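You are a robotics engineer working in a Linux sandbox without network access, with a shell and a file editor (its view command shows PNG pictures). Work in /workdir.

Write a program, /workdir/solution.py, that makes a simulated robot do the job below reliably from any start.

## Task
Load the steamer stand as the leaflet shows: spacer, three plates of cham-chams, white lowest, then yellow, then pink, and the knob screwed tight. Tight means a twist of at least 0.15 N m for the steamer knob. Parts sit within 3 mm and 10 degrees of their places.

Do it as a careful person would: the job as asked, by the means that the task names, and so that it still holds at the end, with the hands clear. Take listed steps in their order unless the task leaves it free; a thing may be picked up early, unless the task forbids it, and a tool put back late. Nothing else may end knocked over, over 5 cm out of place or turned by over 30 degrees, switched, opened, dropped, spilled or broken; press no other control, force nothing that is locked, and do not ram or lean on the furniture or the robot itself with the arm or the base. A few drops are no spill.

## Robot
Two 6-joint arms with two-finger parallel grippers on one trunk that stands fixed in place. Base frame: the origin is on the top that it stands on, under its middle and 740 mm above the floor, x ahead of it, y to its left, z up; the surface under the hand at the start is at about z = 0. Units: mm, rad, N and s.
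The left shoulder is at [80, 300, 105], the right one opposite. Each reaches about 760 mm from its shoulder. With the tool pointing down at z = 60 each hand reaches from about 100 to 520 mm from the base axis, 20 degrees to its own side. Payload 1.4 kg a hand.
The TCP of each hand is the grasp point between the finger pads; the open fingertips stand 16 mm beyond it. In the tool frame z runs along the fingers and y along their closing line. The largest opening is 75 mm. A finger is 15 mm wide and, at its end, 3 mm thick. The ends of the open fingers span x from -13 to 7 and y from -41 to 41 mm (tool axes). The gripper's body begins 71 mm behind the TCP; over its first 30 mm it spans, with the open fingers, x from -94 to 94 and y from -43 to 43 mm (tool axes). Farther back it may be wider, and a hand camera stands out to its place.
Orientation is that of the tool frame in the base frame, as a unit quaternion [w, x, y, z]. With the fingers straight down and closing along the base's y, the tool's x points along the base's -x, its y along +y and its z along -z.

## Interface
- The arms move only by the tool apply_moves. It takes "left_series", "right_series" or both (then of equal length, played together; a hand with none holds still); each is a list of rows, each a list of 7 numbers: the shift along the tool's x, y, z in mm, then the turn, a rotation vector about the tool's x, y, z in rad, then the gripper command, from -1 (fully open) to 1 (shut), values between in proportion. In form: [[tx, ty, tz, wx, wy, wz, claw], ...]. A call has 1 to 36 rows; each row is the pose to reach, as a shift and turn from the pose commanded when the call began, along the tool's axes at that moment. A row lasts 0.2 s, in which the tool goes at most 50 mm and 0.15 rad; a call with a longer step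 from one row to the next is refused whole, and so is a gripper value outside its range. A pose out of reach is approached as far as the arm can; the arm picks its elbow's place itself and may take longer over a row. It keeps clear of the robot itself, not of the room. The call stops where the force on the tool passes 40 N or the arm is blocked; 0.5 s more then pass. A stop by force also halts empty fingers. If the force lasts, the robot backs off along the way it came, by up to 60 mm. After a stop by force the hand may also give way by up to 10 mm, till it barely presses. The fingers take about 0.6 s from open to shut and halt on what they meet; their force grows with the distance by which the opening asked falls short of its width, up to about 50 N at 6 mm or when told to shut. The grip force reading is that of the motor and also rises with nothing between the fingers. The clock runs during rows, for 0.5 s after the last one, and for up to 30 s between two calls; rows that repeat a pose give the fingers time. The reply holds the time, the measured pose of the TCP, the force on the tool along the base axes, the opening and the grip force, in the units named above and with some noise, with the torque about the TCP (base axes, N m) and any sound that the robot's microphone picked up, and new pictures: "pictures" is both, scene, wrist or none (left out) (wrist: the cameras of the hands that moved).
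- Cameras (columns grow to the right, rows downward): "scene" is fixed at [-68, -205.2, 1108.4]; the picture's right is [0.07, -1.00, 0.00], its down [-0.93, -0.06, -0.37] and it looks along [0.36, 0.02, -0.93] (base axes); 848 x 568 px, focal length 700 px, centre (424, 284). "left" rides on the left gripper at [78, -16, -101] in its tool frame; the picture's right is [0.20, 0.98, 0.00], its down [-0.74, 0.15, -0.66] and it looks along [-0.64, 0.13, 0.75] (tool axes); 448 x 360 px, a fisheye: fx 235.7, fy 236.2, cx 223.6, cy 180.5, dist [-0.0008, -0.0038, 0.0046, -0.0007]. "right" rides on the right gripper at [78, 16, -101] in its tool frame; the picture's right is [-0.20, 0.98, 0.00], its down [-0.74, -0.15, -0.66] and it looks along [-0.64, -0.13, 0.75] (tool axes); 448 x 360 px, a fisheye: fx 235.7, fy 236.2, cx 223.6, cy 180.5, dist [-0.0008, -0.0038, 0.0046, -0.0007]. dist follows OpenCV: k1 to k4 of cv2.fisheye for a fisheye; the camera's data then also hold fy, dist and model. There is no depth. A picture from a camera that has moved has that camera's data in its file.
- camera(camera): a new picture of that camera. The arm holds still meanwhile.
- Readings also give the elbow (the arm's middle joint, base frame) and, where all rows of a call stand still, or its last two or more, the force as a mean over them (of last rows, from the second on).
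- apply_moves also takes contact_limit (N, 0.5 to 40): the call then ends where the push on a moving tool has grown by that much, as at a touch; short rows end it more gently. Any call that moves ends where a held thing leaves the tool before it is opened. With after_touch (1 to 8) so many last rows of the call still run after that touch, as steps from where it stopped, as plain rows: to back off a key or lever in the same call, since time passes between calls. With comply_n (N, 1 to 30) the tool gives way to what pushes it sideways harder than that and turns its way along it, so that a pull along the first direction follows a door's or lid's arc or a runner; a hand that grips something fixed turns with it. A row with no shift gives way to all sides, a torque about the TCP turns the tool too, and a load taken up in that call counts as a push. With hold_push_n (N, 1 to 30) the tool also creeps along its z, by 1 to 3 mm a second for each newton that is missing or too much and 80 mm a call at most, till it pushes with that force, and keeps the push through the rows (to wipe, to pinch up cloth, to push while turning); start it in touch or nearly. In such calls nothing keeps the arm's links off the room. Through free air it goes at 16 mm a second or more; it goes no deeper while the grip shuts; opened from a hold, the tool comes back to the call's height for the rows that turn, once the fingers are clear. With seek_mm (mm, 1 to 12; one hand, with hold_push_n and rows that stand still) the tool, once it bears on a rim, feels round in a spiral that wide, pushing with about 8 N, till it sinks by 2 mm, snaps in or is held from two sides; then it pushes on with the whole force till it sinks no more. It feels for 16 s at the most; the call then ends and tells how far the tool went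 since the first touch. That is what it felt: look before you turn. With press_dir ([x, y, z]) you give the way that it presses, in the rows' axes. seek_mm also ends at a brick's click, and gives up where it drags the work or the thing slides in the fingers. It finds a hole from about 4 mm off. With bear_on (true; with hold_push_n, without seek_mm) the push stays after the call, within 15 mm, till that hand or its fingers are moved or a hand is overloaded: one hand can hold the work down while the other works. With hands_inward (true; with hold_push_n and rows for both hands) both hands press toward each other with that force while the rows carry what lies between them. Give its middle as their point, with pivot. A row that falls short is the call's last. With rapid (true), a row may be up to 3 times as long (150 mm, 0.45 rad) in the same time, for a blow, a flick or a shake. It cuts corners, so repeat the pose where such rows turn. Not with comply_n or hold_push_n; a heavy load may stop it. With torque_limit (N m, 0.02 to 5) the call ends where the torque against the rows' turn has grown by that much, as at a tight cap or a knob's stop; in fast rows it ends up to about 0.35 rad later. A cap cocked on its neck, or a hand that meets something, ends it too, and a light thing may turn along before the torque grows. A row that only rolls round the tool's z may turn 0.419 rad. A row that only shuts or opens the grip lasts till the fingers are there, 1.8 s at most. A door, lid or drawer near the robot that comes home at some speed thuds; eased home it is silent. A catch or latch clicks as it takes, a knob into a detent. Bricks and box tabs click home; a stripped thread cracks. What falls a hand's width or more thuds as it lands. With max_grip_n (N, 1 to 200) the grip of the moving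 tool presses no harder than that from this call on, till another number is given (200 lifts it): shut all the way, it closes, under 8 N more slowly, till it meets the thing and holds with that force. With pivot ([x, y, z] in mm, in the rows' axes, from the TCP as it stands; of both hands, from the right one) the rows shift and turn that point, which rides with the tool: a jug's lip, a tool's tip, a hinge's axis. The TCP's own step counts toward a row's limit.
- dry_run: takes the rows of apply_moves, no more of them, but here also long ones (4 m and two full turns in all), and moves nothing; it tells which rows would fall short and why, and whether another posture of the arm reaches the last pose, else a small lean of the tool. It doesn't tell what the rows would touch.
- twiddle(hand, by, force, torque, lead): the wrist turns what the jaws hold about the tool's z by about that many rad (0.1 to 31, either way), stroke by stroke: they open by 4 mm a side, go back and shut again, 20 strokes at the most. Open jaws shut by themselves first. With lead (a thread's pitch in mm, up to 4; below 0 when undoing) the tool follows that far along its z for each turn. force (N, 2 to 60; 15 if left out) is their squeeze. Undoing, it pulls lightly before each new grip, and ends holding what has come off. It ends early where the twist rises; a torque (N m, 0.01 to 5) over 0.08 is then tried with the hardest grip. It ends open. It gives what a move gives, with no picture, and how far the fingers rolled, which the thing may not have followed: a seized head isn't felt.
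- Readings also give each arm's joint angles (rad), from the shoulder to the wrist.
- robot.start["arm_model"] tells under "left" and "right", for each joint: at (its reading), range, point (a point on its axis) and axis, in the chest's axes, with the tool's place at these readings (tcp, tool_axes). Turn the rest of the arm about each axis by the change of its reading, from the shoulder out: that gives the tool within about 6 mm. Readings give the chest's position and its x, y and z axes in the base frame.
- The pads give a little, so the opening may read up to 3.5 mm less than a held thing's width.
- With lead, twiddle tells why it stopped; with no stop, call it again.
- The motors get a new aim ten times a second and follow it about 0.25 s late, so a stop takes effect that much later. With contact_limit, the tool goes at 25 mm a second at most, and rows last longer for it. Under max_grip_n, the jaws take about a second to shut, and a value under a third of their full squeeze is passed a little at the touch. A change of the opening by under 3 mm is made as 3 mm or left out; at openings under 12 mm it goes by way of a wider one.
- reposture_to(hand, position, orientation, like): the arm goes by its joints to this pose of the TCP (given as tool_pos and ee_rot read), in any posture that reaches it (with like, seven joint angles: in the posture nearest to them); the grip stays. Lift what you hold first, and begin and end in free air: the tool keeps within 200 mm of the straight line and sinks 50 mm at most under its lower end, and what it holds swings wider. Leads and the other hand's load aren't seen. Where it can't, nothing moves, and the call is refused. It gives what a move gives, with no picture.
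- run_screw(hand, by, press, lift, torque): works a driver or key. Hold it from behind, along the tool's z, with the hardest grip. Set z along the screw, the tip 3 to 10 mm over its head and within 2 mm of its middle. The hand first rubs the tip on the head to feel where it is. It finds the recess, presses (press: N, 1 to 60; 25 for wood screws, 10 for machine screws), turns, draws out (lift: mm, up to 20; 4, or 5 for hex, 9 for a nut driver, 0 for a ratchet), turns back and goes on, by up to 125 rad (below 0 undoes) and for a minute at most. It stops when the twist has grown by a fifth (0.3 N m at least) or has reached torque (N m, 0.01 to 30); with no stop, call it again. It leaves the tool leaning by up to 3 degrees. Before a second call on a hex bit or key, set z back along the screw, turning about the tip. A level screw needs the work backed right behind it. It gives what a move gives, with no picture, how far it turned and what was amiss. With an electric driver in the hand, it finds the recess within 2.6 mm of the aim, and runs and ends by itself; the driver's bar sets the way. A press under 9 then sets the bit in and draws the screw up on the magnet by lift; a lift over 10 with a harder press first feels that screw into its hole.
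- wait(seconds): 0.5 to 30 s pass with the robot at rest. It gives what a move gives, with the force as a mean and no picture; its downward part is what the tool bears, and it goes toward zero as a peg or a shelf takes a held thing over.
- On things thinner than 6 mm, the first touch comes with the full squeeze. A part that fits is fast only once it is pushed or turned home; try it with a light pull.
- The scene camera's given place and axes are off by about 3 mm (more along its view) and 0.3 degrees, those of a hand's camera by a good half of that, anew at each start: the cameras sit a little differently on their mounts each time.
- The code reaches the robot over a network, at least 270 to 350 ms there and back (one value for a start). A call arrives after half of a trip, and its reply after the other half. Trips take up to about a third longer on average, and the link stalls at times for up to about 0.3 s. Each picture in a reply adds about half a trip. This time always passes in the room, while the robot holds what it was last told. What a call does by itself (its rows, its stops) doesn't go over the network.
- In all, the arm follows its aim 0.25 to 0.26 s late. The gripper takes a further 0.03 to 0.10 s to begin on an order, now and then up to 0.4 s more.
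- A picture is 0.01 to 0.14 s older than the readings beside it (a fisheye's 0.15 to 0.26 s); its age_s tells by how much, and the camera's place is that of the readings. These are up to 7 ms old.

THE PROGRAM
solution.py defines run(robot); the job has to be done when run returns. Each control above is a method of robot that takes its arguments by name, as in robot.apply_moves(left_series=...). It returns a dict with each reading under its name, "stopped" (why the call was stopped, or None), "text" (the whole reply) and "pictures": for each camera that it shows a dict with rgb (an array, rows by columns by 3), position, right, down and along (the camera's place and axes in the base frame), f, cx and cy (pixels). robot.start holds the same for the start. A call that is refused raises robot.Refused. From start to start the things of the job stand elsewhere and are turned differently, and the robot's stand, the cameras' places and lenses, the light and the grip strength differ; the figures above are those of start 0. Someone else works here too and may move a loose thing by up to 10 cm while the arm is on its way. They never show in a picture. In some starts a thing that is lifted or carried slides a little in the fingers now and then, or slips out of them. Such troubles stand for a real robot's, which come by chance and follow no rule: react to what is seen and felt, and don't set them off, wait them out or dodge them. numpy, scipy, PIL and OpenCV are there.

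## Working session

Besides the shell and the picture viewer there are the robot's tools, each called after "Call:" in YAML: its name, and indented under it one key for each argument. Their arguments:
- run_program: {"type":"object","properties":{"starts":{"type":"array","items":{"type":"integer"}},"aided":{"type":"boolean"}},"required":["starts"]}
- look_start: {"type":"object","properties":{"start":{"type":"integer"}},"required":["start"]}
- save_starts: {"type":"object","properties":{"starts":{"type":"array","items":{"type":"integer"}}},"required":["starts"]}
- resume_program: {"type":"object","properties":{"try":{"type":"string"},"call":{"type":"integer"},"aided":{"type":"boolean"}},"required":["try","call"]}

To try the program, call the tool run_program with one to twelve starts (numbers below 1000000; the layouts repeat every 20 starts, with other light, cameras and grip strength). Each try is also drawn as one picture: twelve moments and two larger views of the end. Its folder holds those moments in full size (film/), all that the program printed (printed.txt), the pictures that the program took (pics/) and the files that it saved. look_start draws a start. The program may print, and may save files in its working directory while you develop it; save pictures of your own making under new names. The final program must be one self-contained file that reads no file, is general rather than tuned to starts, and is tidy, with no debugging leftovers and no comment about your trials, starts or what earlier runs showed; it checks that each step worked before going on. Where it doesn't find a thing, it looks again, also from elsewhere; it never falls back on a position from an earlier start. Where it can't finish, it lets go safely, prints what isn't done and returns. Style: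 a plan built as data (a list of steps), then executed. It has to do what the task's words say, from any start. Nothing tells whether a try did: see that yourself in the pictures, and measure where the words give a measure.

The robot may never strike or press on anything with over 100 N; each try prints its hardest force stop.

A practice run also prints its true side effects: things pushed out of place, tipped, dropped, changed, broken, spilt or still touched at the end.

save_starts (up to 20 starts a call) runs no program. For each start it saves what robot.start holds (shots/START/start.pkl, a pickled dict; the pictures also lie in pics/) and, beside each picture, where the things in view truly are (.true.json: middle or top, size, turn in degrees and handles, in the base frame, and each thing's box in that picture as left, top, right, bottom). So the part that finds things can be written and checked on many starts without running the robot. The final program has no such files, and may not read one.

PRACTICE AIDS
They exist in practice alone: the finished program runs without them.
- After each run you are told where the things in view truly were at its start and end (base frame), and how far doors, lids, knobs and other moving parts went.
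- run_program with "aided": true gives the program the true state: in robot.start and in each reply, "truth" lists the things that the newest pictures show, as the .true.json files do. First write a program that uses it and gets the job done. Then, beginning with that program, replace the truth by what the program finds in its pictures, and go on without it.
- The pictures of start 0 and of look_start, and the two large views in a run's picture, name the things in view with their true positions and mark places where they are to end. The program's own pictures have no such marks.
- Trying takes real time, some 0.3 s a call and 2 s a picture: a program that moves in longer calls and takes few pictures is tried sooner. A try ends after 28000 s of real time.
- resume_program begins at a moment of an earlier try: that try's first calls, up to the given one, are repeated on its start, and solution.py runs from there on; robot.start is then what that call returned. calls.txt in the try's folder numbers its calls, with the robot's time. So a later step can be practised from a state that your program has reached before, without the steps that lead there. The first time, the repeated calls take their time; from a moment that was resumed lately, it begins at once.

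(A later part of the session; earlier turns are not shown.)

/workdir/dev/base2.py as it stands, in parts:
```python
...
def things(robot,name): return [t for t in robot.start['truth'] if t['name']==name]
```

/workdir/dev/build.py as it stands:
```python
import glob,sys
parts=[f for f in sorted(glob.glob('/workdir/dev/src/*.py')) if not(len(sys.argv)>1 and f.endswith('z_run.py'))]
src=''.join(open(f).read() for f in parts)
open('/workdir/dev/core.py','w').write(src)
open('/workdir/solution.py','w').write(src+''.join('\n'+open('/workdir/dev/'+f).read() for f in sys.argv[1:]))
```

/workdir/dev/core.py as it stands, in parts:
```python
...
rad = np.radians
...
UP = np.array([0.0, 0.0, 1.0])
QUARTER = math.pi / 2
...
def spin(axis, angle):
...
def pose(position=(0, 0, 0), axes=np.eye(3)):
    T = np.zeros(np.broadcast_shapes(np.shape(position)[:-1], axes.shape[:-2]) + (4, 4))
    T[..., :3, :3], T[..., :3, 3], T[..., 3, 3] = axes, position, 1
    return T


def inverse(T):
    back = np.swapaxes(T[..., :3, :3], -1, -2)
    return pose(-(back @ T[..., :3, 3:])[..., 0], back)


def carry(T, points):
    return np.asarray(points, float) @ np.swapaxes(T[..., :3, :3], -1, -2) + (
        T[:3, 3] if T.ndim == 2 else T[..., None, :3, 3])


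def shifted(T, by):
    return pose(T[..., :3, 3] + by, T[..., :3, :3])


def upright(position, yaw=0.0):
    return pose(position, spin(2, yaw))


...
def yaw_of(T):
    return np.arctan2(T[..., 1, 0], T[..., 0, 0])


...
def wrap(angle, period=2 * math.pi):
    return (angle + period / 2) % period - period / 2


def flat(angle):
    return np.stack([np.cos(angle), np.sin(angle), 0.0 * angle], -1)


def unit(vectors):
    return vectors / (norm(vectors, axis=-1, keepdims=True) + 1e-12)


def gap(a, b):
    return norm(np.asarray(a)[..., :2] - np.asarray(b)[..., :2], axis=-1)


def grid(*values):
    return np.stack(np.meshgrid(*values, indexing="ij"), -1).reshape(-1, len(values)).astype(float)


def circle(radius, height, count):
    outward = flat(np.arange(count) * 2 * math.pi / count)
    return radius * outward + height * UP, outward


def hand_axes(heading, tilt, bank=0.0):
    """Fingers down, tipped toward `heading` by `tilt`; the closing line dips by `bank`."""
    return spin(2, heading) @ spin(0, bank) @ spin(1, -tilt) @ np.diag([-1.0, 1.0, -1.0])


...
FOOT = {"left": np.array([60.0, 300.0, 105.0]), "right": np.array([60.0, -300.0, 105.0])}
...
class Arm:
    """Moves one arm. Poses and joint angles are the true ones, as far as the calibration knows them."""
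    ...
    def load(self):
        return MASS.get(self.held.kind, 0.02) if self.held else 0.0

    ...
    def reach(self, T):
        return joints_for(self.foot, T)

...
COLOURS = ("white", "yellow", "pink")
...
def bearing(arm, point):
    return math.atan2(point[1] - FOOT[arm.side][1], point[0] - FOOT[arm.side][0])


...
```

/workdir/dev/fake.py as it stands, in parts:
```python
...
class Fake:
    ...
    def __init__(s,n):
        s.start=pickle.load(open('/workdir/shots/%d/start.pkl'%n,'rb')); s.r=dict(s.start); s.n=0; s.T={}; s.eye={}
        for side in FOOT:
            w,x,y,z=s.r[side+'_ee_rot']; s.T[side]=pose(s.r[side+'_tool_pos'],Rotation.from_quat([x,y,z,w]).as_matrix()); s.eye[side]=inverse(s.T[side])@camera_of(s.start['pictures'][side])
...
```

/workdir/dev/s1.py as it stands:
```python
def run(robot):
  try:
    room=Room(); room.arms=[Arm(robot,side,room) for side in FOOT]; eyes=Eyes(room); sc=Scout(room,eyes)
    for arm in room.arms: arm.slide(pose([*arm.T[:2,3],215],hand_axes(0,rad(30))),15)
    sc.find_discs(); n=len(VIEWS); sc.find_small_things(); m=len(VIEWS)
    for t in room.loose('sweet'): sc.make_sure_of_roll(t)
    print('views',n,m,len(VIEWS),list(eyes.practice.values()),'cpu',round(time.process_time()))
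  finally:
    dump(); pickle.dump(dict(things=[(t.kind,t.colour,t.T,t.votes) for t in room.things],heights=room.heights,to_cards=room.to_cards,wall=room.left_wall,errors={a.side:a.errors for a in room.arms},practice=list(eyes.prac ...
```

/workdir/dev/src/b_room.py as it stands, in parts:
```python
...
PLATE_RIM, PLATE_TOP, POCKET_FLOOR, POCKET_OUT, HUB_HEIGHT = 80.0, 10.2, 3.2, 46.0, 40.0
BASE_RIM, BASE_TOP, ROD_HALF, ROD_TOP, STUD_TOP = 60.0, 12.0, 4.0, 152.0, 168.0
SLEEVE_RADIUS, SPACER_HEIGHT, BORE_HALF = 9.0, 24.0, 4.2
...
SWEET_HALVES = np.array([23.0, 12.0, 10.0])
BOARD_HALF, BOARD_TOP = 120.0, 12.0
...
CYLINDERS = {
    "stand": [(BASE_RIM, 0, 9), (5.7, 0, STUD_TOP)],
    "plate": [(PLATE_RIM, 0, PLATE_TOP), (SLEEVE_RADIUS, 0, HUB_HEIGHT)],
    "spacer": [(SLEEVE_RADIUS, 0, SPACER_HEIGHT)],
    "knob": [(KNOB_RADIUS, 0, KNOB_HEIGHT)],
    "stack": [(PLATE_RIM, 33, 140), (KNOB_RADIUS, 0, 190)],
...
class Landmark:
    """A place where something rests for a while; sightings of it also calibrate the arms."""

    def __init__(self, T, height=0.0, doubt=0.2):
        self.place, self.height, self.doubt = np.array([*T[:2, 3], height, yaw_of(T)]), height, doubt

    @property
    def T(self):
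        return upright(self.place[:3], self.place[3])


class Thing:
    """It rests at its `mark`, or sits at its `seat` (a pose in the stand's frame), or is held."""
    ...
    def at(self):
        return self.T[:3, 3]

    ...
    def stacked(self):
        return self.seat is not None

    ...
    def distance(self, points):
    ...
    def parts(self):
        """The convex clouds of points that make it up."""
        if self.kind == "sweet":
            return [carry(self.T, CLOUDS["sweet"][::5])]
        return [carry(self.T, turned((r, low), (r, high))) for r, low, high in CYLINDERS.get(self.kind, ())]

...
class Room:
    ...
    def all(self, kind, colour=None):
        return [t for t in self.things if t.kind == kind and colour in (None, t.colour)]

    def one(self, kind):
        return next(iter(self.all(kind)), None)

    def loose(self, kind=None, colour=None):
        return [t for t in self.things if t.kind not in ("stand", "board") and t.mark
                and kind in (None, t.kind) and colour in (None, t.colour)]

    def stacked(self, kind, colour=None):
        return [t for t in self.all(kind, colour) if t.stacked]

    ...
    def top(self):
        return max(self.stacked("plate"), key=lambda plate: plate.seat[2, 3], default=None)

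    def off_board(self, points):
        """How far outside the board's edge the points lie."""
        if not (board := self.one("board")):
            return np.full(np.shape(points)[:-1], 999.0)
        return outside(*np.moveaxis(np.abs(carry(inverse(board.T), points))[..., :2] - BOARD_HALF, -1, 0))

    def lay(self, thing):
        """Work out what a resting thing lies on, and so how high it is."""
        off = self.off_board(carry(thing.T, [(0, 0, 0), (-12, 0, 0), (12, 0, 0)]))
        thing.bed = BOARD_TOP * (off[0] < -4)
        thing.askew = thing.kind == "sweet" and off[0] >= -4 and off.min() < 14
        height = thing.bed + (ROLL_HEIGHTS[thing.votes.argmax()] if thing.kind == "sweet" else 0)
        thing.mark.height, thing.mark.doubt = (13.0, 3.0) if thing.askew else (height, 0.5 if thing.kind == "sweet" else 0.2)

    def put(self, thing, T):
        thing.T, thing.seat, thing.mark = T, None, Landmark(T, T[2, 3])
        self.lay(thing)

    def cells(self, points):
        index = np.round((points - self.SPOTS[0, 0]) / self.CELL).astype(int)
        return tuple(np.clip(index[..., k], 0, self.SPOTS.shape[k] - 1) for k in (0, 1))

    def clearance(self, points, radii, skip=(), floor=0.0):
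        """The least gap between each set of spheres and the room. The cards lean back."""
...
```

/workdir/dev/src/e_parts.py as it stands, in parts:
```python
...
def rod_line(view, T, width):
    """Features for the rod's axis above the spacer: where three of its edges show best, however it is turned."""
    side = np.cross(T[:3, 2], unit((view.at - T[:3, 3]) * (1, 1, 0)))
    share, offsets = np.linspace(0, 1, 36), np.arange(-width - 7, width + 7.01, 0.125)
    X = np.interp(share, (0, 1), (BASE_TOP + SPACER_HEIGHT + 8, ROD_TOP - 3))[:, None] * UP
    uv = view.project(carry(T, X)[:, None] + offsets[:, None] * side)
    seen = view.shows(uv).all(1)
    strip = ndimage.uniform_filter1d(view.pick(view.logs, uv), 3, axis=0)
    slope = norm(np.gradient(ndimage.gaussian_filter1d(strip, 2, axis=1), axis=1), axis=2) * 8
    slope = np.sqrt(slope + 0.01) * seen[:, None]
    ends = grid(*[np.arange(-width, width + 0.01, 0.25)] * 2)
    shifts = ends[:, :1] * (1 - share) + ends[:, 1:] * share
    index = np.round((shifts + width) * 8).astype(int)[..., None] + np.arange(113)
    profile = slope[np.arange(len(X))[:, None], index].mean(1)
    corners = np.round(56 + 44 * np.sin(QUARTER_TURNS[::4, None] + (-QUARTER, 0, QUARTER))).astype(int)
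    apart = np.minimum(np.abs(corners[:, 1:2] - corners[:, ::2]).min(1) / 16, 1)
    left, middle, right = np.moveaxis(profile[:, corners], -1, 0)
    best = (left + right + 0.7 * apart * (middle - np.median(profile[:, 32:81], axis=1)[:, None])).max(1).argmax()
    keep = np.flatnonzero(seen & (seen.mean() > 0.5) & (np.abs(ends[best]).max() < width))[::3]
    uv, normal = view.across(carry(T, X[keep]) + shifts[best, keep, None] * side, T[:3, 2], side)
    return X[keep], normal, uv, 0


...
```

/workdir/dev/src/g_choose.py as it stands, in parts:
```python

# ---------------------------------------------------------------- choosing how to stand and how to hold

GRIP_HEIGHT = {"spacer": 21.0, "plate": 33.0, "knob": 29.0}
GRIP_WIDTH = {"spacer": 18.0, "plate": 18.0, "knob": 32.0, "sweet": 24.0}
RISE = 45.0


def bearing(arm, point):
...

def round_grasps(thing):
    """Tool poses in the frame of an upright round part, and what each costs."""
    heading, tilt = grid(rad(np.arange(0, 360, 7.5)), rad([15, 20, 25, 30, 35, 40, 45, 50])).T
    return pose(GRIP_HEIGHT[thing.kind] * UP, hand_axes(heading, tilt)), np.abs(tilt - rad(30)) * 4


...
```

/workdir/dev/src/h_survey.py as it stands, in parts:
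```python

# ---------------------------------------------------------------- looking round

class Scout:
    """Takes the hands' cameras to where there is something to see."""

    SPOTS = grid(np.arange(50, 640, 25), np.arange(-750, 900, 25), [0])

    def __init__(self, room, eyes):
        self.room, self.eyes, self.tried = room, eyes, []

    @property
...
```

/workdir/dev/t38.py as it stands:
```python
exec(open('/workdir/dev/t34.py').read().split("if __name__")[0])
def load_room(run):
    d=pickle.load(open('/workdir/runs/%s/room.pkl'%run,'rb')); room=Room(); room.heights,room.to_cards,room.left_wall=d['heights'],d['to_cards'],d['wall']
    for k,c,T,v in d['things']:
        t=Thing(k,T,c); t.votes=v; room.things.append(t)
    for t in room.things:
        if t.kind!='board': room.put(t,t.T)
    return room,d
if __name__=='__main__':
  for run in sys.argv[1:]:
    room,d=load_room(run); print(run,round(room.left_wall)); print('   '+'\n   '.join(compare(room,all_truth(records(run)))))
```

```bash
cd /workdir/dev; cp -r src src_bak3; python3 - <<'EOF'
p='src/g_choose.py'; s=open(p).read()
head=s[:s.index('def round_grasps')]
head=head.replace('''# ---------------------------------------------------------------- choosing how to stand and how to hold

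GRIP_HEIGHT = {"spacer": 21.0, "plate": 33.0, "knob": 29.0}
GRIP_WIDTH = {"spacer": 18.0, "plate": 18.0, "knob": 32.0, "sweet": 24.0}
RISE = 45.0

''','''# ---------------------------------------------------------------- looking round
''')
sv=open('src/h_survey.py').read()
sv=sv[sv.index('class Scout'):]
open('src/g_survey.py','w').write(head+sv)
import os; os.remove('src/g_choose.py'); os.remove('src/h_survey.py')
EOF
cat > src/h_choose.py <<'EOF'


# ---------------------------------------------------------------- choosing what to move, and how

Grasps = namedtuple("Grasps", "poses costs width opening")
Move = namedtuple("Move", "cost arm thing grasp width opening goal relay")

RISE, LOOKING, LETTING_GO = 45.0, 60.0, 8.0
ON_THE_ROD, OVER_THE_ROD = 150.0, 188.0
FINGERTIPS = grid((-7.5, 7.5), (-1, 1), [16])


def round_grasps(height, width):
    """Tool poses in the frame of an upright round part."""
    heading, tilt = grid(rad(np.arange(0, 360, 7.5)), rad([15, 22, 30, 35, 40, 45, 50])).T
    return Grasps(pose(height * UP, hand_axes(heading, tilt)), 3 * np.abs(tilt - rad(33)), width, width + 16)


def sweet_grasps(heading, width, banks, cost):
    """Tool poses in the frame of a cham-cham; the fingertips end a little below its middle."""
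    heading, tilt, bank = grid((heading, heading + math.pi), rad(np.arange(-32, 41, 8)), rad(banks)).T
    on_pad = np.c_[np.clip(4.5 * tilt, -2.5, 2.5), 0 * tilt, 11.5 + 4 * np.abs(bank)]
    axes = hand_axes(heading, tilt, bank)
    return Grasps(pose(-(axes @ on_pad[..., None])[..., 0], axes), cost + 2.5 * tilt**2 + 20 * bank**2, width, width + 10)


GRASPS = {"spacer": round_grasps(21, 18), "plate": round_grasps(33, 18), "knob": round_grasps(29, 32),
          "sweet": sweet_grasps(0, 24, (-16, -8, 0, 8, 16), 0)}
BY_THE_ENDS = sweet_grasps(QUARTER, 46, [0], 2)


def backed_off(T, by):
    """T lifted by so much, along the flats of the fingers."""
    closing = T[..., :3, 1]
    return shifted(T, by * unit(UP - closing * closing[..., 2:]))


def landing(T, width, level):
    """T lifted a little, and so far that the fingertips stay above the level as they let go."""
    lowest = carry(T, FINGERTIPS * (1, (width + LETTING_GO) / 2 + 3, 1))[..., 2].min(-1)
    return shifted(T, np.multiply.outer(np.maximum(level + 0.8 - lowest, 1.0), UP))


def strain(arm, T):
    """What it costs that the joints come near their limits, at each pose and above it."""
    leeway = np.minimum(arm.leeway(arm.reach(T)), arm.leeway(arm.reach(shifted(T, RISE * UP))))
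    return np.where(leeway > 0.015, 8 * np.maximum(0.2 - leeway, 0), np.inf)


def effort(arm, T, opening, skip=(), rise=RISE, opening_above=LOOKING):
    """What it costs to come down to each pose; infinite where that can't be done."""
    cost = strain(arm, T)
    for lift, width in ((0, opening), (6, opening), (rise / 2, opening), (rise, opening_above)):
        alive = np.flatnonzero(np.isfinite(cost))
        free = arm.clearance(arm.reach(backed_off(T[alive], lift)), width, skip)
        cost[alive] += np.where(free > (2 if lift else 0.2), (lift > 0) * np.maximum(7 - free, 0)**2 / 14, np.inf)
    return cost


def swing(arm, T, most, opening, skip):
    """How far the hand can turn either way from T, about the upright through its middle."""
    turns = np.linspace(-most, most, 41)
    q = arm.reach(pose(T[:3, 3], spin(2, turns) @ T[:3, :3]))
    free = (arm.leeway(q) > 0.03) & (arm.clearance(q, opening, skip) > 1)
    runs = ndimage.label(free)[0]
    return turns[runs == runs[20]][[0, -1]] if free[20] else np.zeros(2)


class Planner:
    """Weighs the ways to get one of some things to one of some goals, directly or by a stop on the table."""

    SPOTS = grid(np.arange(130, 521, 26), np.arange(-520, 700, 26), [0])

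    def __init__(self, room, scout):
        self.room, self.scout = room, scout

    def into_pockets(self, arm, goals, skip=()):
        """For each goal and grasp of a cham-cham, the cost of setting it down there."""
        grasps, level = GRASPS["sweet"], self.room.top.at[2] + PLATE_TOP
        T = landing(goals[:, None] @ grasps.poses, grasps.width, level).reshape(-1, 4, 4)
        return effort(arm, T, grasps.width + LETTING_GO, skip).reshape(len(goals), -1)

    def onto_rod(self, arm, goals, kind):
        """The same for a part that goes on the rod. It should go far down, and be free to turn."""
        grasps = GRASPS[kind]
        T = (goals[:, None] @ grasps.poses).reshape(-1, 4, 4)
        cost = effort(arm, T, grasps.width + LETTING_GO, (), OVER_THE_ROD - ON_THE_ROD, grasps.width + LETTING_GO)
        for turn in rad([-45, -30, 30, 45]) * (0.3 if kind == "plate" else 1):
            cost += np.minimum(strain(arm, pose(T[:, :3, 3], spin(2, turn) @ T[:, :3, :3]) - pose(20 * UP) + pose()), 4) / 2
        for depth in np.arange(20, ON_THE_ROD - self.room.next_seat, 20):
            alive = np.flatnonzero(np.isfinite(cost))
            q = arm.reach(shifted(T[alive], -depth * UP))
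            cost[alive] += 0.8 * (arm.clearance(q, grasps.width + LETTING_GO, self.room.stacked("plate")) < 2)
        return cost.reshape(len(goals), -1)

    def picks(self, arm, thing, grasps):
        if thing.mark and self.room.top and self.shaded(thing):
            return np.full(len(grasps.poses), np.inf)
        return grasps.costs + effort(arm, thing.T @ grasps.poses, grasps.opening, [thing]) + 0.5 * arm.parked

    def shaded(self, thing):
        """Whether the thing lies where a plate on the stand overhangs it."""
        return gap(thing.parts()[0], self.room.one("stand").at).min() < PLATE_RIM + 3

    def best(self, things, goals, onward):
        """The next move. `onward` gives, for each arm, the cost of each goal and grasp."""
        grasps, moves = GRASPS[things[0].kind], []
        for thing in things:
            for arm, costs in onward.items():
                if not (thing.askew or thing.roll) and np.isfinite(costs).any():
                    total = costs + self.picks(arm, thing, grasps)
                    goal, k = np.unravel_index(total.argmin(), total.shape)
                    moves.append(Move(total.min(), arm, thing, grasps.poses[k], *grasps[2:], goals[goal], False))
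        least = min(costs.min() for costs in onward.values())
        if min((move.cost for move in moves), default=np.inf) > least + 5:
            later = [(costs.min(0)[k] + grasps.costs[k], arm, k) for arm, costs in onward.items()
                     for k in np.argsort(costs.min(0) + grasps.costs)[:5]]
            moves += [move._replace(cost=move.cost + 3) for thing in things if (move := self.relay(thing, later))]
        return min((move for move in moves if np.isfinite(move.cost)), key=lambda move: move.cost, default=None)

    def free_spots(self, thing):
        """Poses in which the thing could lie in the open."""
        room, size = self.room, 24 if thing.kind == "sweet" else CYLINDERS[thing.kind][0][0]
        spots, off = self.SPOTS.copy(), room.off_board(self.SPOTS)
        free = (np.abs(off) > size + 12) & (gap(spots, room.one("stand").at) > size + 125)
        free &= np.min([gap(spots, foot) for foot in FOOT.values()], 0) > size + 120
        for other in room.things:
            if other is not thing and other.kind != "board":
                free &= other.distance(spots + other.at[2] * UP + 4 * UP) > size + 22
        ring = spots[:, None] + np.vstack([np.zeros(3), circle(size + 25, 0, 12)[0]])
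        free &= ((room.heights[room.cells(ring)] == 0) & (room.to_cards[room.cells(ring)] > 30)
                 & (ring[..., 1] < room.left_wall - 30)).all(1)
        spots[:, 2] = BOARD_TOP * (off < 0) + SWEET_HALVES[2] * (thing.kind == "sweet")
        return upright(spots[free, None], rad(np.arange(0, 360, 15))).reshape(-1, 4, 4)

    def relay(self, thing, later=None):
        """A move to a free spot, where one of the `later` grasps (cost, arm, index) is easy. A roll is undone."""
        spots, usual = self.free_spots(thing), GRASPS[thing.kind]
        if later is None:
            later = [(0, arm, k) for arm in self.scout.arms for k in np.argsort(usual.costs)[:2]]
        later = [entry for entry in later if np.isfinite(entry[0])]
        if not later or not len(spots):
            return None
        second = np.array([cost + strain(arm, spots @ usual.poses[k]) for cost, arm, k in later])
        ways = [(usual, 0.0, 8 * bool(thing.roll))]
        if thing.kind == "sweet":
            ways.append((BY_THE_ENDS, 0.0 if thing.askew else 0.85 * thing.roll, 0))
        moves = []
        for arm in self.scout.arms:
            for grasps, roll, penalty in ways:
                after = pose((0, 0, 0), spin(0, -roll)) @ grasps.poses
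                lean = np.arccos(-after[:, 2, 2])
                picks = self.picks(arm, thing, grasps) + penalty + np.where(lean < rad(52), 2.5 * lean**2 * bool(roll), np.inf)
                for k in [k for k in np.argsort(picks)[:5] if np.isfinite(picks[k])]:
                    near = np.argsort(second.min(0) + strain(arm, spots @ after[k]) + gap(spots[:, :3, 3], thing.at) / 300)[:24]
                    T = landing(spots[near] @ after[k], grasps.width, spots[near, 2, 3] // 12 * 12)
                    cost = picks[k] + effort(arm, T, grasps.width + LETTING_GO, [thing]) + gap(T[:, :3, 3], thing.at) / 300
                    for j, way in enumerate(second[:, near].argmin(0)):
                        onward, taker, g = later[way]
                        if np.isfinite(cost[j]) and j in np.argsort(cost)[:3]:
                            total = cost[j] + onward + effort(taker, spots[near[j:j + 1]] @ usual.poses[g], usual.opening, [thing])[0]
                            goal = spots[near[j]] @ pose((0, 0, 0), spin(0, -roll))
                            moves.append(Move(total, arm, thing, grasps.poses[k], *grasps[2:], goal, True))
        return min((move for move in moves if np.isfinite(move.cost)), key=lambda move: move.cost, default=None)
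EOF
python3 - <<'EOF'
p='/workdir/dev/src/b_room.py'; s=open(p).read()
s=s.replace('''    def off_board(self''','''    @property
    def next_seat(self):
        """The height at which the next part will sit on the rod."""
        return SPACER_SEAT + SPACER_HEIGHT * len(self.stacked("spacer")) + HUB_HEIGHT * len(self.stacked("plate"))

    def off_board(self''')
s=s.replace("BASE_RIM, BASE_TOP, ROD_HALF, ROD_TOP, STUD_TOP = 60.0, 12.0, 4.0, 152.0, 168.0","BASE_RIM, SPACER_SEAT, ROD_TOP, STUD_TOP = 60.0, 11.0, 152.0, 168.0")
open(p,'w').write(s)
p='/workdir/dev/src/e_parts.py'; s=open(p).read()
s=s.replace("BASE_TOP + SPACER_HEIGHT + 8","SPACER_SEAT + SPACER_HEIGHT + 9"); open(p,'w').write(s)
EOF
grep -n "BASE_TOP\|ROD_HALF" src/*.py; python3 build.py dbg.py s1.py
```

```text
(no output)
```

Call:
run_program:
  starts: [21,22,23,24,25,26,28,30]
  aided: true

```text
start 21: the program ran to its end; ended at 283 s after 91 calls; force stops 0; side effects: none; picture: runs/020_start21/film.png
truly, at the start (base frame, mm): steamer stand middle [356.0, 259.0, 84.0], turned -91.0 degrees; spacer sleeve middle [145.0, 312.0, 12.0], turned 127.0 degrees; steamer plate middle [208.0, 446.0, 20.0], turned -67.0 degrees; white cham-cham middle [238.0, 241.0, 10.0], turned -85.0 degrees; white cham-cham middle [382.0, 163.0, 10.0], turned -168.0 degrees; white cham-cham middle [181.0, 198.0, 10.0], turned -115.0 degrees; white cham-cham middle [497.0, 52.0, 15.0], turned 155.0 degrees; steamer plate middle [318.0, 695.0, 20.0], turned 71.0 degrees; yellow cham-cham middle [166.0, 104.0, 10.0], turned -2.0 degrees; yellow cham-cham middle [506.0, -40.0, 10.0], turned 137.0 degrees; yellow cham-cham middle [208.0, -120.0, 10.0], turned -88.0 degrees; yellow cham-cham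 middle [259.0, 23.0, 22.0], turned 12.0 degrees; steamer plate middle [553.0, 455.0, 20.0], turned -41.0 degrees; pink cham-cham middle [188.0, 45.0, 10.0], turned 149.0 degrees; pink cham-cham middle [410.0, -55.0, 22.0], turned -48.0 degrees; pink cham-cham middle [414.0, 22.0, 22.0], turned -89.0 degrees
truly, at the end (base frame, mm): steamer stand middle [356.0, 259.0, 84.0], turned -91.0 degrees; spacer sleeve middle [145.0, 312.0, 12.0], turned 127.0 degrees; steamer plate middle [208.0, 446.0, 20.0], turned -67.0 degrees; white cham-cham middle [238.0, 241.0, 10.0], turned -85.0 degrees; white cham-cham middle [382.0, 163.0, 10.0], turned -168.0 degrees; white cham-cham middle [181.0, 198.0, 10.0], turned -115.0 degrees; white cham-cham middle [497.0, 52.0, 15.0], turned 155.0 degrees; steamer plate middle [318.0, 695.0, 20.0], turned 71.0 degrees; yellow cham-cham middle [166.0, 104.0, 10.0], turned -2.0 degrees; yellow cham-cham middle [506.0, -40.0, 10.0], turned 137.0 degrees; yellow cham-cham middle [208.0, -120.0, 10.0], turned -88.0 degrees; yellow cham-cham middle [259.0, 23.0, 22.0], turned 12.0 degrees; steamer plate middle [553.0, 455.0, 20.0], turned -41.0 degrees; pink cham-cham middle [188.0, 45.0, 10.0], turned 149.0 degrees; pink cham-cham middle [410.0, -55.0, 22.0], turned -48.0 degrees; pink cham-cham middle [414.0, 22.0, 22.0], turned -89.0 degrees
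views 18 29 36 [24, 4] cpu 22

start 22: the program ran to its end; ended at 227 s after 70 calls; force stops 0; side effects: none; picture: runs/020_start22/film.png
truly, at the start (base frame, mm): steamer stand middle [343.0, 70.0, 84.0], turned -91.0 degrees; spacer sleeve middle [238.0, 18.0, 12.0], turned 56.0 degrees; steamer plate middle [338.0, 289.0, 20.0], turned -13.0 degrees; white cham-cham middle [498.0, -177.0, 10.0], turned 104.0 degrees; white cham-cham middle [145.0, -31.0, 10.0], turned 27.0 degrees; white cham-cham middle [206.0, -100.0, 10.0], turned 76.0 degrees; white cham-cham middle [294.0, -27.0, 10.0], turned -176.0 degrees; steamer plate middle [418.0, 510.0, 20.0], turned -156.0 degrees; yellow cham-cham middle [506.0, -270.0, 10.0], turned -170.0 degrees; yellow cham-cham middle [289.0, -231.0, 22.0], turned 16.0 degrees; yellow cham-cham middle [169.0, 144.0, 10.0], turned 18.0 degrees; yellow cham-cham middle [346.0, -82.0, 22.0], turned 49.0 degrees; steamer plate middle [577.0, 246.0, 20.0], turned -81.0 degrees; pink cham-cham middle [442.0, -210.0, 22.0], turned -106.0 degrees; pink cham-cham middle [211.0, -296.0, 10.0], turned 17.0 degrees; pink cham-cham middle [380.0, -205.0, 22.0], turned -151.0 degrees
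truly, at the end (base frame, mm): steamer stand middle [343.0, 70.0, 84.0], turned -91.0 degrees; spacer sleeve middle [238.0, 18.0, 12.0], turned 56.0 degrees; steamer plate middle [338.0, 289.0, 20.0], turned -13.0 degrees; white cham-cham middle [498.0, -177.0, 10.0], turned 104.0 degrees; white cham-cham middle [145.0, -31.0, 10.0], turned 27.0 degrees; white cham-cham middle [206.0, -100.0, 10.0], turned 76.0 degrees; white cham-cham middle [294.0, -27.0, 10.0], turned -176.0 degrees; steamer plate middle [418.0, 510.0, 20.0], turned -156.0 degrees; yellow cham-cham middle [506.0, -270.0, 10.0], turned -170.0 degrees; yellow cham-cham middle [289.0, -231.0, 22.0], turned 16.0 degrees; yellow cham-cham middle [169.0, 144.0, 10.0], turned 18.0 degrees; yellow cham-cham middle [346.0, -82.0, 22.0], turned 49.0 degrees; steamer plate middle [577.0, 246.0, 20.0], turned -81.0 degrees; pink cham-cham middle [442.0, -210.0, 22.0], turned -106.0 degrees; pink cham-cham middle [211.0, -296.0, 10.0], turned 17.0 degrees; pink cham-cham middle [380.0, -205.0, 22.0], turned -151.0 degrees
views 13 23 29 [15, 16] cpu 15

start 23: the program ran to its end; ended at 263 s after 86 calls; force stops 0; side effects: none; picture: runs/020_start23/film.png
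truly, at the start (base frame, mm): steamer stand middle [406.0, 89.0, 84.0], turned -91.0 degrees; spacer sleeve middle [348.0, -40.0, 12.0], turned 124.0 degrees; steamer plate middle [330.0, 280.0, 20.0], turned -86.0 degrees; white cham-cham middle [269.0, -16.0, 10.0], turned -64.0 degrees; white cham-cham middle [194.0, -185.0, 10.0], turned -60.0 degrees; white cham-cham middle [429.0, -77.0, 22.0], turned 52.0 degrees; white cham-cham middle [407.0, -331.0, 12.0], turned -87.0 degrees; steamer plate middle [356.0, 497.0, 20.0], turned 50.0 degrees; yellow cham-cham middle [503.0, -77.0, 10.0], turned -32.0 degrees; yellow cham-cham middle [283.0, -217.0, 22.0], turned 93.0 degrees; yellow cham-cham middle [193.0, -28.0, 10.0], turned 177.0 degrees; yellow cham-cham middle [151.0, -97.0, 10.0], turned 55.0 degrees; steamer plate middle [613.0, 262.0, 20.0], turned 103.0 degrees; pink cham-cham middle [359.0, -138.0, 22.0], turned 85.0 degrees; pink cham-cham middle [347.0, -200.0, 22.0], turned 153.0 degrees; pink cham-cham middle [497.0, -172.0, 17.0], turned 6.0 degrees
truly, at the end (base frame, mm): steamer stand middle [406.0, 89.0, 84.0], turned -91.0 degrees; spacer sleeve middle [348.0, -40.0, 12.0], turned 124.0 degrees; steamer plate middle [330.0, 280.0, 20.0], turned -86.0 degrees; white cham-cham middle [269.0, -16.0, 10.0], turned -64.0 degrees; white cham-cham middle [194.0, -185.0, 10.0], turned -60.0 degrees; white cham-cham middle [429.0, -77.0, 22.0], turned 52.0 degrees; white cham-cham middle [407.0, -331.0, 12.0], turned -87.0 degrees; steamer plate middle [356.0, 497.0, 20.0], turned 50.0 degrees; yellow cham-cham middle [503.0, -77.0, 10.0], turned -32.0 degrees; yellow cham-cham middle [283.0, -217.0, 22.0], turned 93.0 degrees; yellow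 cham-cham middle [151.0, -97.0, 10.0], turned 55.0 degrees; steamer plate middle [613.0, 262.0, 20.0], turned 103.0 degrees; pink cham-cham middle [359.0, -138.0, 22.0], turned 85.0 degrees; pink cham-cham middle [347.0, -200.0, 22.0], turned 153.0 degrees; pink cham-cham middle [497.0, -172.0, 17.0], turned 6.0 degrees; pink cham-cham middle [345.0, -276.0, 22.0], turned 156.0 degrees
views 17 26 35 [23, 13] cpu 18

start 24: the program ran to its end; ended at 263 s after 79 calls; force stops 0; side effects: none; picture: runs/020_start24/film.png
truly, at the start (base frame, mm): steamer stand middle [387.0, -105.0, 84.0], turned -88.0 degrees; spacer sleeve middle [247.0, -133.0, 12.0], turned -148.0 degrees; steamer plate middle [238.0, 97.0, 20.0], turned -163.0 degrees; white cham-cham middle [286.0, -73.0, 10.0], turned -71.0 degrees; white cham-cham middle [344.0, -514.0, 10.0], turned 26.0 degrees; white cham-cham middle [190.0, -378.0, 10.0], turned 94.0 degrees; white cham-cham middle [228.0, -275.0, 14.0], turned 143.0 degrees; steamer plate middle [368.0, 337.0, 20.0], turned -101.0 degrees; yellow cham-cham middle [207.0, -448.0, 10.0], turned -164.0 degrees; yellow cham-cham middle [346.0, -437.0, 22.0], turned 4.0 degrees; yellow cham-cham middle [473.0, -530.0, 10.0], turned -141.0 degrees; yellow cham-cham middle [494.0, -160.0, 10.0], turned -108.0 degrees; steamer plate middle [606.0, 69.0, 20.0], turned 115.0 degrees; pink cham-cham middle [447.0, -223.0, 10.0], turned -18.0 degrees; pink cham-cham middle [303.0, -245.0, 12.0], turned -141.0 degrees; pink cham-cham middle [374.0, -352.0, 22.0], turned 11.0 degrees
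truly, at the end (base frame, mm): steamer stand middle [387.0, -105.0, 84.0], turned -88.0 degrees; spacer sleeve middle [247.0, -133.0, 12.0], turned -148.0 degrees; steamer plate middle [238.0, 97.0, 20.0], turned -163.0 degrees; white cham-cham middle [286.0, -73.0, 10.0], turned -71.0 degrees; white cham-cham middle [344.0, -514.0, 10.0], turned 26.0 degrees; white cham-cham middle [190.0, -378.0, 10.0], turned 94.0 degrees; white cham-cham middle [228.0, -275.0, 14.0], turned 143.0 degrees; steamer plate middle [368.0, 337.0, 20.0], turned -101.0 degrees; yellow cham-cham middle [207.0, -448.0, 10.0], turned -164.0 degrees; yellow cham-cham middle [346.0, -437.0, 22.0], turned 4.0 degrees; yellow cham-cham middle [473.0, -530.0, 10.0], turned -141.0 degrees; yellow cham-cham middle [494.0, -160.0, 10.0], turned -108.0 degrees; steamer plate middle [606.0, 69.0, 20.0], turned 115.0 degrees; pink cham-cham middle [447.0, -223.0, 10.0], turned -18.0 degrees; pink cham-cham middle [303.0, -245.0, 12.0], turned -141.0 degrees; pink cham-cham middle [374.0, -352.0, 22.0], turned 11.0 degrees
views 15 25 33 [12, 23] cpu 19

start 25: the program ran to its end; ended at 270 s after 88 calls; force stops 0; side effects: none; picture: runs/020_start25/film.png
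truly, at the start (base frame, mm): steamer stand middle [359.0, 69.0, 84.0], turned -86.0 degrees; spacer sleeve middle [338.0, 192.0, 12.0], turned -127.0 degrees; steamer plate middle [229.0, 271.0, 20.0], turned -91.0 degrees; white cham-cham middle [406.0, -46.0, 10.0], turned 8.0 degrees; white cham-cham middle [171.0, 13.0, 10.0], turned 32.0 degrees; white cham-cham middle [300.0, -134.0, 22.0], turned -139.0 degrees; white cham-cham middle [510.0, -155.0, 10.0], turned 104.0 degrees; steamer plate middle [471.0, 510.0, 20.0], turned 52.0 degrees; yellow cham-cham middle [406.0, -145.0, 22.0], turned -19.0 degrees; yellow cham-cham middle [495.0, -241.0, 10.0], turned 93.0 degrees; yellow cham-cham middle [496.0, 38.0, 10.0], turned -105.0 degrees; yellow cham-cham middle [502.0, -89.0, 12.0], turned -12.0 degrees; steamer plate middle [453.0, 276.0, 20.0], turned -89.0 degrees; pink cham-cham middle [310.0, -44.0, 10.0], turned 39.0 degrees; pink cham-cham middle [220.0, -236.0, 10.0], turned 62.0 degrees; pink cham-cham middle [195.0, -105.0, 10.0], turned -90.0 degrees
truly, at the end (base frame, mm): steamer stand middle [359.0, 69.0, 84.0], turned -86.0 degrees; spacer sleeve middle [338.0, 192.0, 12.0], turned -127.0 degrees; steamer plate middle [229.0, 271.0, 20.0], turned -91.0 degrees; white cham-cham middle [406.0, -46.0, 10.0], turned 8.0 degrees; white cham-cham middle [171.0, 13.0, 10.0], turned 32.0 degrees; white cham-cham middle [300.0, -134.0, 22.0], turned -139.0 degrees; white cham-cham middle [510.0, -155.0, 10.0], turned 104.0 degrees; steamer plate middle [471.0, 510.0, 20.0], turned 52.0 degrees; yellow cham-cham middle [406.0, -145.0, 22.0], turned -19.0 degrees; yellow cham-cham middle [495.0, -241.0, 10.0], turned 93.0 degrees; yellow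 cham-cham middle [496.0, 38.0, 10.0], turned -105.0 degrees; yellow cham-cham middle [502.0, -89.0, 12.0], turned -12.0 degrees; steamer plate middle [453.0, 276.0, 20.0], turned -89.0 degrees; pink cham-cham middle [310.0, -44.0, 10.0], turned 39.0 degrees; pink cham-cham middle [220.0, -236.0, 10.0], turned 62.0 degrees; pink cham-cham middle [195.0, -105.0, 10.0], turned -90.0 degrees
views 16 26 36 [13, 16] cpu 19

start 26: the program ran to its end; ended at 214 s after 69 calls; force stops 0; side effects: none; picture: runs/020_start26/film.png
truly, at the start (base frame, mm): steamer stand middle [331.0, 65.0, 84.0], turned 175.0 degrees; spacer sleeve middle [199.0, 115.0, 12.0], turned -5.0 degrees; steamer plate middle [262.0, 272.0, 20.0], turned -32.0 degrees; white cham-cham middle [198.0, -17.0, 10.0], turned 0.0 degrees; white cham-cham middle [252.0, -329.0, 10.0], turned -17.0 degrees; white cham-cham middle [514.0, -286.0, 10.0], turned -106.0 degrees; white cham-cham middle [206.0, -211.0, 10.0], turned 38.0 degrees; steamer plate middle [419.0, 518.0, 20.0], turned -91.0 degrees; yellow cham-cham middle [456.0, -128.0, 22.0], turned -30.0 degrees; yellow cham-cham middle [279.0, -156.0, 22.0], turned 106.0 degrees; yellow cham-cham middle [218.0, 54.0, 10.0], turned 127.0 degrees; yellow cham-cham middle [455.0, -29.0, 10.0], turned 178.0 degrees; steamer plate middle [530.0, 283.0, 20.0], turned -138.0 degrees; pink cham-cham middle [390.0, -149.0, 22.0], turned -34.0 degrees; pink cham-cham middle [506.0, -196.0, 10.0], turned 77.0 degrees; pink cham-cham middle [260.0, -45.0, 12.0], turned -1.0 degrees
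truly, at the end (base frame, mm): steamer stand middle [331.0, 65.0, 84.0], turned 175.0 degrees; spacer sleeve middle [199.0, 115.0, 12.0], turned -5.0 degrees; steamer plate middle [262.0, 272.0, 20.0], turned -32.0 degrees; white cham-cham middle [198.0, -17.0, 10.0], turned 0.0 degrees; white cham-cham middle [252.0, -329.0, 10.0], turned -17.0 degrees; white cham-cham middle [514.0, -286.0, 10.0], turned -106.0 degrees; white cham-cham middle [206.0, -211.0, 10.0], turned 38.0 degrees; steamer plate middle [419.0, 518.0, 20.0], turned -91.0 degrees; yellow cham-cham middle [456.0, -128.0, 22.0], turned -30.0 degrees; yellow cham-cham middle [279.0, -156.0, 22.0], turned 106.0 degrees; yellow cham-cham middle [218.0, 54.0, 10.0], turned 127.0 degrees; yellow cham-cham middle [455.0, -29.0, 10.0], turned 178.0 degrees; steamer plate middle [530.0, 283.0, 20.0], turned -138.0 degrees; pink cham-cham middle [390.0, -149.0, 22.0], turned -34.0 degrees; pink cham-cham middle [506.0, -196.0, 10.0], turned 77.0 degrees; pink cham-cham middle [260.0, -45.0, 12.0], turned -1.0 degrees
views 12 23 29 [19, 15] cpu 15

start 28: the program ran to its end; ended at 236 s after 79 calls; force stops 0; side effects: none; picture: runs/020_start28/film.png
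truly, at the start (base frame, mm): steamer stand middle [359.0, 75.0, 84.0], turned -81.0 degrees; spacer sleeve middle [191.0, 132.0, 12.0], turned -96.0 degrees; steamer plate middle [239.0, 287.0, 20.0], turned 33.0 degrees; white cham-cham middle [482.0, 99.0, 10.0], turned 113.0 degrees; white cham-cham middle [385.0, -119.0, 22.0], turned -66.0 degrees; white cham-cham middle [331.0, -50.0, 12.0], turned -175.0 degrees; steamer plate middle [407.0, 499.0, 20.0], turned 3.0 degrees; yellow cham-cham middle [142.0, 1.0, 10.0], turned -24.0 degrees; yellow cham-cham middle [234.0, -148.0, 22.0], turned -21.0 degrees; yellow cham-cham middle [302.0, -294.0, 22.0], turned 178.0 degrees; yellow cham-cham middle [385.0, -44.0, 10.0], turned 86.0 degrees; steamer plate middle [610.0, 232.0, 20.0], turned -90.0 degrees; pink cham-cham middle [247.0, -343.0, 10.0], turned 5.0 degrees; pink cham-cham middle [459.0, -319.0, 10.0], turned 54.0 degrees; pink cham-cham middle [423.0, 244.0, 10.0], turned 61.0 degrees; pink cham-cham middle [243.0, 70.0, 10.0], turned 82.0 degrees
truly, at the end (base frame, mm): steamer stand middle [359.0, 75.0, 84.0], turned -81.0 degrees; spacer sleeve middle [191.0, 132.0, 12.0], turned -96.0 degrees; steamer plate middle [239.0, 287.0, 20.0], turned 33.0 degrees; white cham-cham middle [482.0, 99.0, 10.0], turned 113.0 degrees; white cham-cham middle [385.0, -119.0, 22.0], turned -66.0 degrees; white cham-cham middle [331.0, -50.0, 12.0], turned -175.0 degrees; white cham-cham middle [172.0, -246.0, 10.0], turned 157.0 degrees; steamer plate middle [407.0, 499.0, 20.0], turned 3.0 degrees; yellow cham-cham middle [142.0, 1.0, 10.0], turned -24.0 degrees; yellow cham-cham middle [234.0, -148.0, 22.0], turned -21.0 degrees; yellow cham-cham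 middle [302.0, -294.0, 22.0], turned 178.0 degrees; yellow cham-cham middle [385.0, -44.0, 10.0], turned 86.0 degrees; steamer plate middle [610.0, 232.0, 20.0], turned -90.0 degrees; pink cham-cham middle [247.0, -343.0, 10.0], turned 5.0 degrees; pink cham-cham middle [459.0, -319.0, 10.0], turned 54.0 degrees; pink cham-cham middle [423.0, 244.0, 10.0], turned 61.0 degrees
views 19 29 33 [18, 11] cpu 19

start 30: the program ran to its end; ended at 258 s after 80 calls; force stops 0; side effects: none; picture: runs/020_start30/film.png
truly, at the start (base frame, mm): steamer stand middle [401.0, 303.0, 84.0], turned -93.0 degrees; spacer sleeve middle [433.0, 179.0, 12.0], turned 88.0 degrees; steamer plate middle [216.0, 492.0, 20.0], turned -18.0 degrees; white cham-cham middle [505.0, 332.0, 10.0], turned -129.0 degrees; white cham-cham middle [384.0, 171.0, 10.0], turned 112.0 degrees; white cham-cham middle [195.0, 116.0, 10.0], turned 117.0 degrees; white cham-cham middle [172.0, -5.0, 10.0], turned 77.0 degrees; steamer plate middle [362.0, 719.0, 20.0], turned 121.0 degrees; yellow cham-cham middle [198.0, -107.0, 10.0], turned -66.0 degrees; yellow cham-cham middle [475.0, -67.0, 22.0], turned 92.0 degrees; yellow cham-cham middle [277.0, 350.0, 10.0], turned 88.0 degrees; yellow cham-cham middle [386.0, 54.0, 22.0], turned -173.0 degrees; steamer plate middle [592.0, 482.0, 20.0], turned 3.0 degrees; pink cham-cham middle [498.0, 134.0, 10.0], turned -157.0 degrees; pink cham-cham middle [406.0, -75.0, 22.0], turned -50.0 degrees; pink cham-cham middle [314.0, 49.0, 22.0], turned 147.0 degrees
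truly, at the end (base frame, mm): steamer stand middle [401.0, 303.0, 84.0], turned -93.0 degrees; spacer sleeve middle [433.0, 179.0, 12.0], turned 88.0 degrees; steamer plate middle [216.0, 492.0, 20.0], turned -18.0 degrees; white cham-cham middle [505.0, 332.0, 10.0], turned -129.0 degrees; white cham-cham middle [384.0, 171.0, 10.0], turned 112.0 degrees; white cham-cham middle [195.0, 116.0, 10.0], turned 117.0 degrees; white cham-cham middle [172.0, -5.0, 10.0], turned 77.0 degrees; steamer plate middle [362.0, 719.0, 20.0], turned 121.0 degrees; yellow cham-cham middle [198.0, -107.0, 10.0], turned -66.0 degrees; yellow cham-cham middle [475.0, -67.0, 22.0], turned 92.0 degrees; yellow cham-cham middle [277.0, 350.0, 10.0], turned 88.0 degrees; yellow cham-cham middle [386.0, 54.0, 22.0], turned -173.0 degrees; steamer plate middle [592.0, 482.0, 20.0], turned 3.0 degrees; pink cham-cham middle [498.0, 134.0, 10.0], turned -157.0 degrees; pink cham-cham middle [406.0, -75.0, 22.0], turned -50.0 degrees; pink cham-cham middle [314.0, 49.0, 22.0], turned 147.0 degrees
views 18 28 33 [21, 4] cpu 18
```

```bash
cd /workdir/dev; python3 t38.py 020_start{21,22,23,24,25,26,28,30} | grep -v 'knob@\|cham@' | paste -sd' ' | sed 's/020_/\n/g; s/ cham-cham//g; s/    / | /g'
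```

```text
start21 844 | yellow d[-0.  1.  3.] y-1 tilt0 askew | white d[ 1.  0. -0.] y-5 tilt26 askew | board [368.  20.] 0 
start22 638 | yellow d[0. 0. 1.] y-1 tilt0 askew | white d[0. 1. 1.] y-1 tilt0 askew | board [ 368. -180.] 0 
start23 645 | yellow d[0. 0. 1.] y-1 tilt0 askew | white d[ 1.  0. -1.] y2 tilt0 askew | pink d[ 3.  1. -2.] y5 tilt34 askew | white d[ 1. -0.  1.] y-1 tilt9 askew | board [ 375. -197.] 3 
start24 437 | plate d[-2. -6. -0.] y-0 | plate d[-4. -8.  0.] y-0 | stand d[-4. -5. -0.] y-0 | plate d[-3. -5.  0.] y-0 | white d[-6. -4.  0.] y1 tilt0 [  0. -41. -29. -30.] | yellow d[-6. -4.  0.] y-1 tilt0 [  0. -67. -22. -52.] | white d[-6. -5.  1.] y-2 tilt0 askew | pink d[-5. -5.  0.] y-1 tilt0 [  0. -22. -53. -67.] | yellow d[-5. -6.  0.] y1 tilt0 [  0. -29. -59. -48.] | white d[-5. -4.  1.] y-3 tilt25 askew | pink d[-6. -5.  1.] y1 tilt15 [  0. -26. -15. -32.] | pink d[-6. -5.  0.] y-2 tilt0 [  0. -25. -24. -44.] | yellow d[-6. -6.  0.] y0 tilt0 [  0. -37. -16. -29.] | yellow d[-6. -5.  0.] y-1 tilt0 [  0. -22. -20. -27.] | spacer d[-5. -5.  0.] y-2 | white d[-4. -5.  0.] y-1 tilt0 [  0. -23. -26. -57.] | board [ 360. -392.] 0 
start25 630 | pink d[ 0. -0.  1.] y1 tilt0 askew | white d[ 1. -1.  1.] y0 tilt0 askew | yellow d[ 1. -1.  0.] y1 tilt0 [  0. -91. -29. -11.] | yellow d[ 1. -0.  1.] y0 tilt0 askew | yellow d[ 0. -1.  2.] y0 tilt16 askew | board [ 368. -180.] 0 
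start26 646 | pink d[-0.  1.  0.] y1 tilt47 [-30. -70.   0. -43.] | pink d[-1.  1.  2.] y-0 tilt0 [-50. -60.   0. -16.] | board [ 368. -184.] 0 
start28 647 | white d[-0. -1.  1.] y-1 tilt17 askew | white d[1. 0. 1.] y-0 tilt0 askew | yellow d[-0.  0.  2.] y1 tilt0 askew | board [ 321. -184.] -5 
start30 844 | pink d[-1.  1.  2.] y-0 tilt0 askew | pink d[ 0. -1.  2.] y-1 tilt0 [-29. -28. -13.   0.] | board [367.  10.] 2
```

```bash
cd /workdir/dev; sed -i 's/off.min() < 14/off.min() < 17/' src/b_room.py; python3 build.py dbg.py s1.py; cat > t41.py <<'EOF'
exec(open('/workdir/dev/t38.py').read().split("if __name__")[0])
class Rb: pass
def setup(run):
    room,d=load_room(run); rb=Rb(); rb.start=pickle.load(open('/workdir/shots/%d/start.pkl'%(int(run.split('start')[1])%20),'rb'))
    room.arms=[Arm(rb,s,room) for s in FOOT]
    for a in room.arms: a.errors=d['errors'][a.side]
    sc=Rb(); sc.arms=[a for a,p in zip(room.arms,d['practice']) if p>=2]
    for t in room.all('sweet'):
        if t.bed: t.votes*=0
    return room,Planner(room,sc),sc
def tell(m):
    if m is None: return 'NONE'
    T=m.goal@m.grasp; z=T[:3,2]; h=np.degrees(wrap(math.atan2(-T[0,1],T[1,1])-bearing(m.arm,T[:3,3]))); 
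    return '%s%s %.1f h%.0f t%.0f b%.0f'%(m.arm.side[0],('R%d(%d,%d)'%(m.width,*m.goal[:2,3]) if m.relay else ''),m.cost,h,np.degrees(math.asin(-T[2,0])),np.degrees(math.asin(T[2,1])))
def do(room,m):
    for a in room.arms: a.parked=a is not m.arm
    if m.relay: m.thing.votes=m.thing.votes*0; room.put(m.thing,upright(m.goal[:3,3],yaw_of(m.goal)))
    else: m.thing.mark=None; m.thing.T=m.goal; m.thing.seat=inverse(room.one('stand').T)@m.goal
for run in sys.argv[1:]:
    room,pl,sc=setup(run); st=room.one('stand'); st.T=upright(st.at,rad(float(os.environ.get('YAW',0)) if (os:=__import__('os')) else 0)); t0=time.time(); print(run,st.at[:2].round())
    def thread(kind):
        out=[]
        for i in range(3):
            goals=st.T@upright(ON_THE_ROD*UP,QUARTER*np.arange(4)); things=room.loose(kind)
            m=pl.best([t for t in things if pl.shaded(t)] or things,goals,{a:pl.onto_rod(a,goals,kind) for a in sc.arms}); out.append(tell(m))
            if m is None: break
            if not m.relay:
                out.append(str(np.degrees(swing(m.arm,shifted(m.goal@m.grasp,5*UP),1.1,46,[m.thing])).round())); m=m._replace(goal=st.T@pose(room.next_seat*UP))
            do(room,m)
            if not m.relay: break
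        return '; '.join(out)
    print('  spacer',thread('spacer'))
    for c in COLOURS:
        if c=='white':
            room.things.append(g:=Thing('stack',st.T)); out=[]
            hard=[t for t in room.loose() if t.kind!='plate' and (pl.shaded(t) or min(pl.picks(a,t,G).min() for a in sc.arms for G in [GRASPS[t.kind]]+[BY_THE_ENDS]*(t.kind=='sweet'))>6)]
            room.things.remove(g)
            for t in hard: m=pl.relay(t); out.append(tell(m)); m and do(room,m)
            print('  room',out)
        print('  plate',thread('plate'),end=' :: '); free=[0,1,2,3]; out=[]
        while free and len(out)<12:
            goals=np.array([room.top.T@upright(POCKET_OUT*flat(k*QUARTER)+13.2*UP,k*QUARTER+f) for k in free for f in (0,math.pi)])
            m=pl.best(room.loose('sweet',c),goals,{a:pl.into_pockets(a,goals) for a in sc.arms}); out.append(tell(m))
            if m is None: break
            do(room,m)
            if not m.relay: free.pop([np.allclose(g,m.goal) for g in goals].index(True)//2)
        print('; '.join(out))
    print('  knob',thread('knob'),'%.0fs'%(time.time()-t0))
EOF
python3 t41.py 020_start{25,24} 019_start27
```

```text
Traceback (most recent call last):
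  File "/workdir/dev/t41.py", line 1, in <module>
    exec(open('/workdir/dev/t38.py').read().split("if __name__")[0])
    ~~~~^^^^^^^^^^^^^^^^^^^^^^^^^^^^^^^^^^^^^^^^^^^^^^^^^^^^^^^^^^^^
  File "<string>", line 1
    exec(open('/workdir/dev/t34.py').read().split("
                                                  ^
SyntaxError: unterminated string literal (detected at line 1)
```

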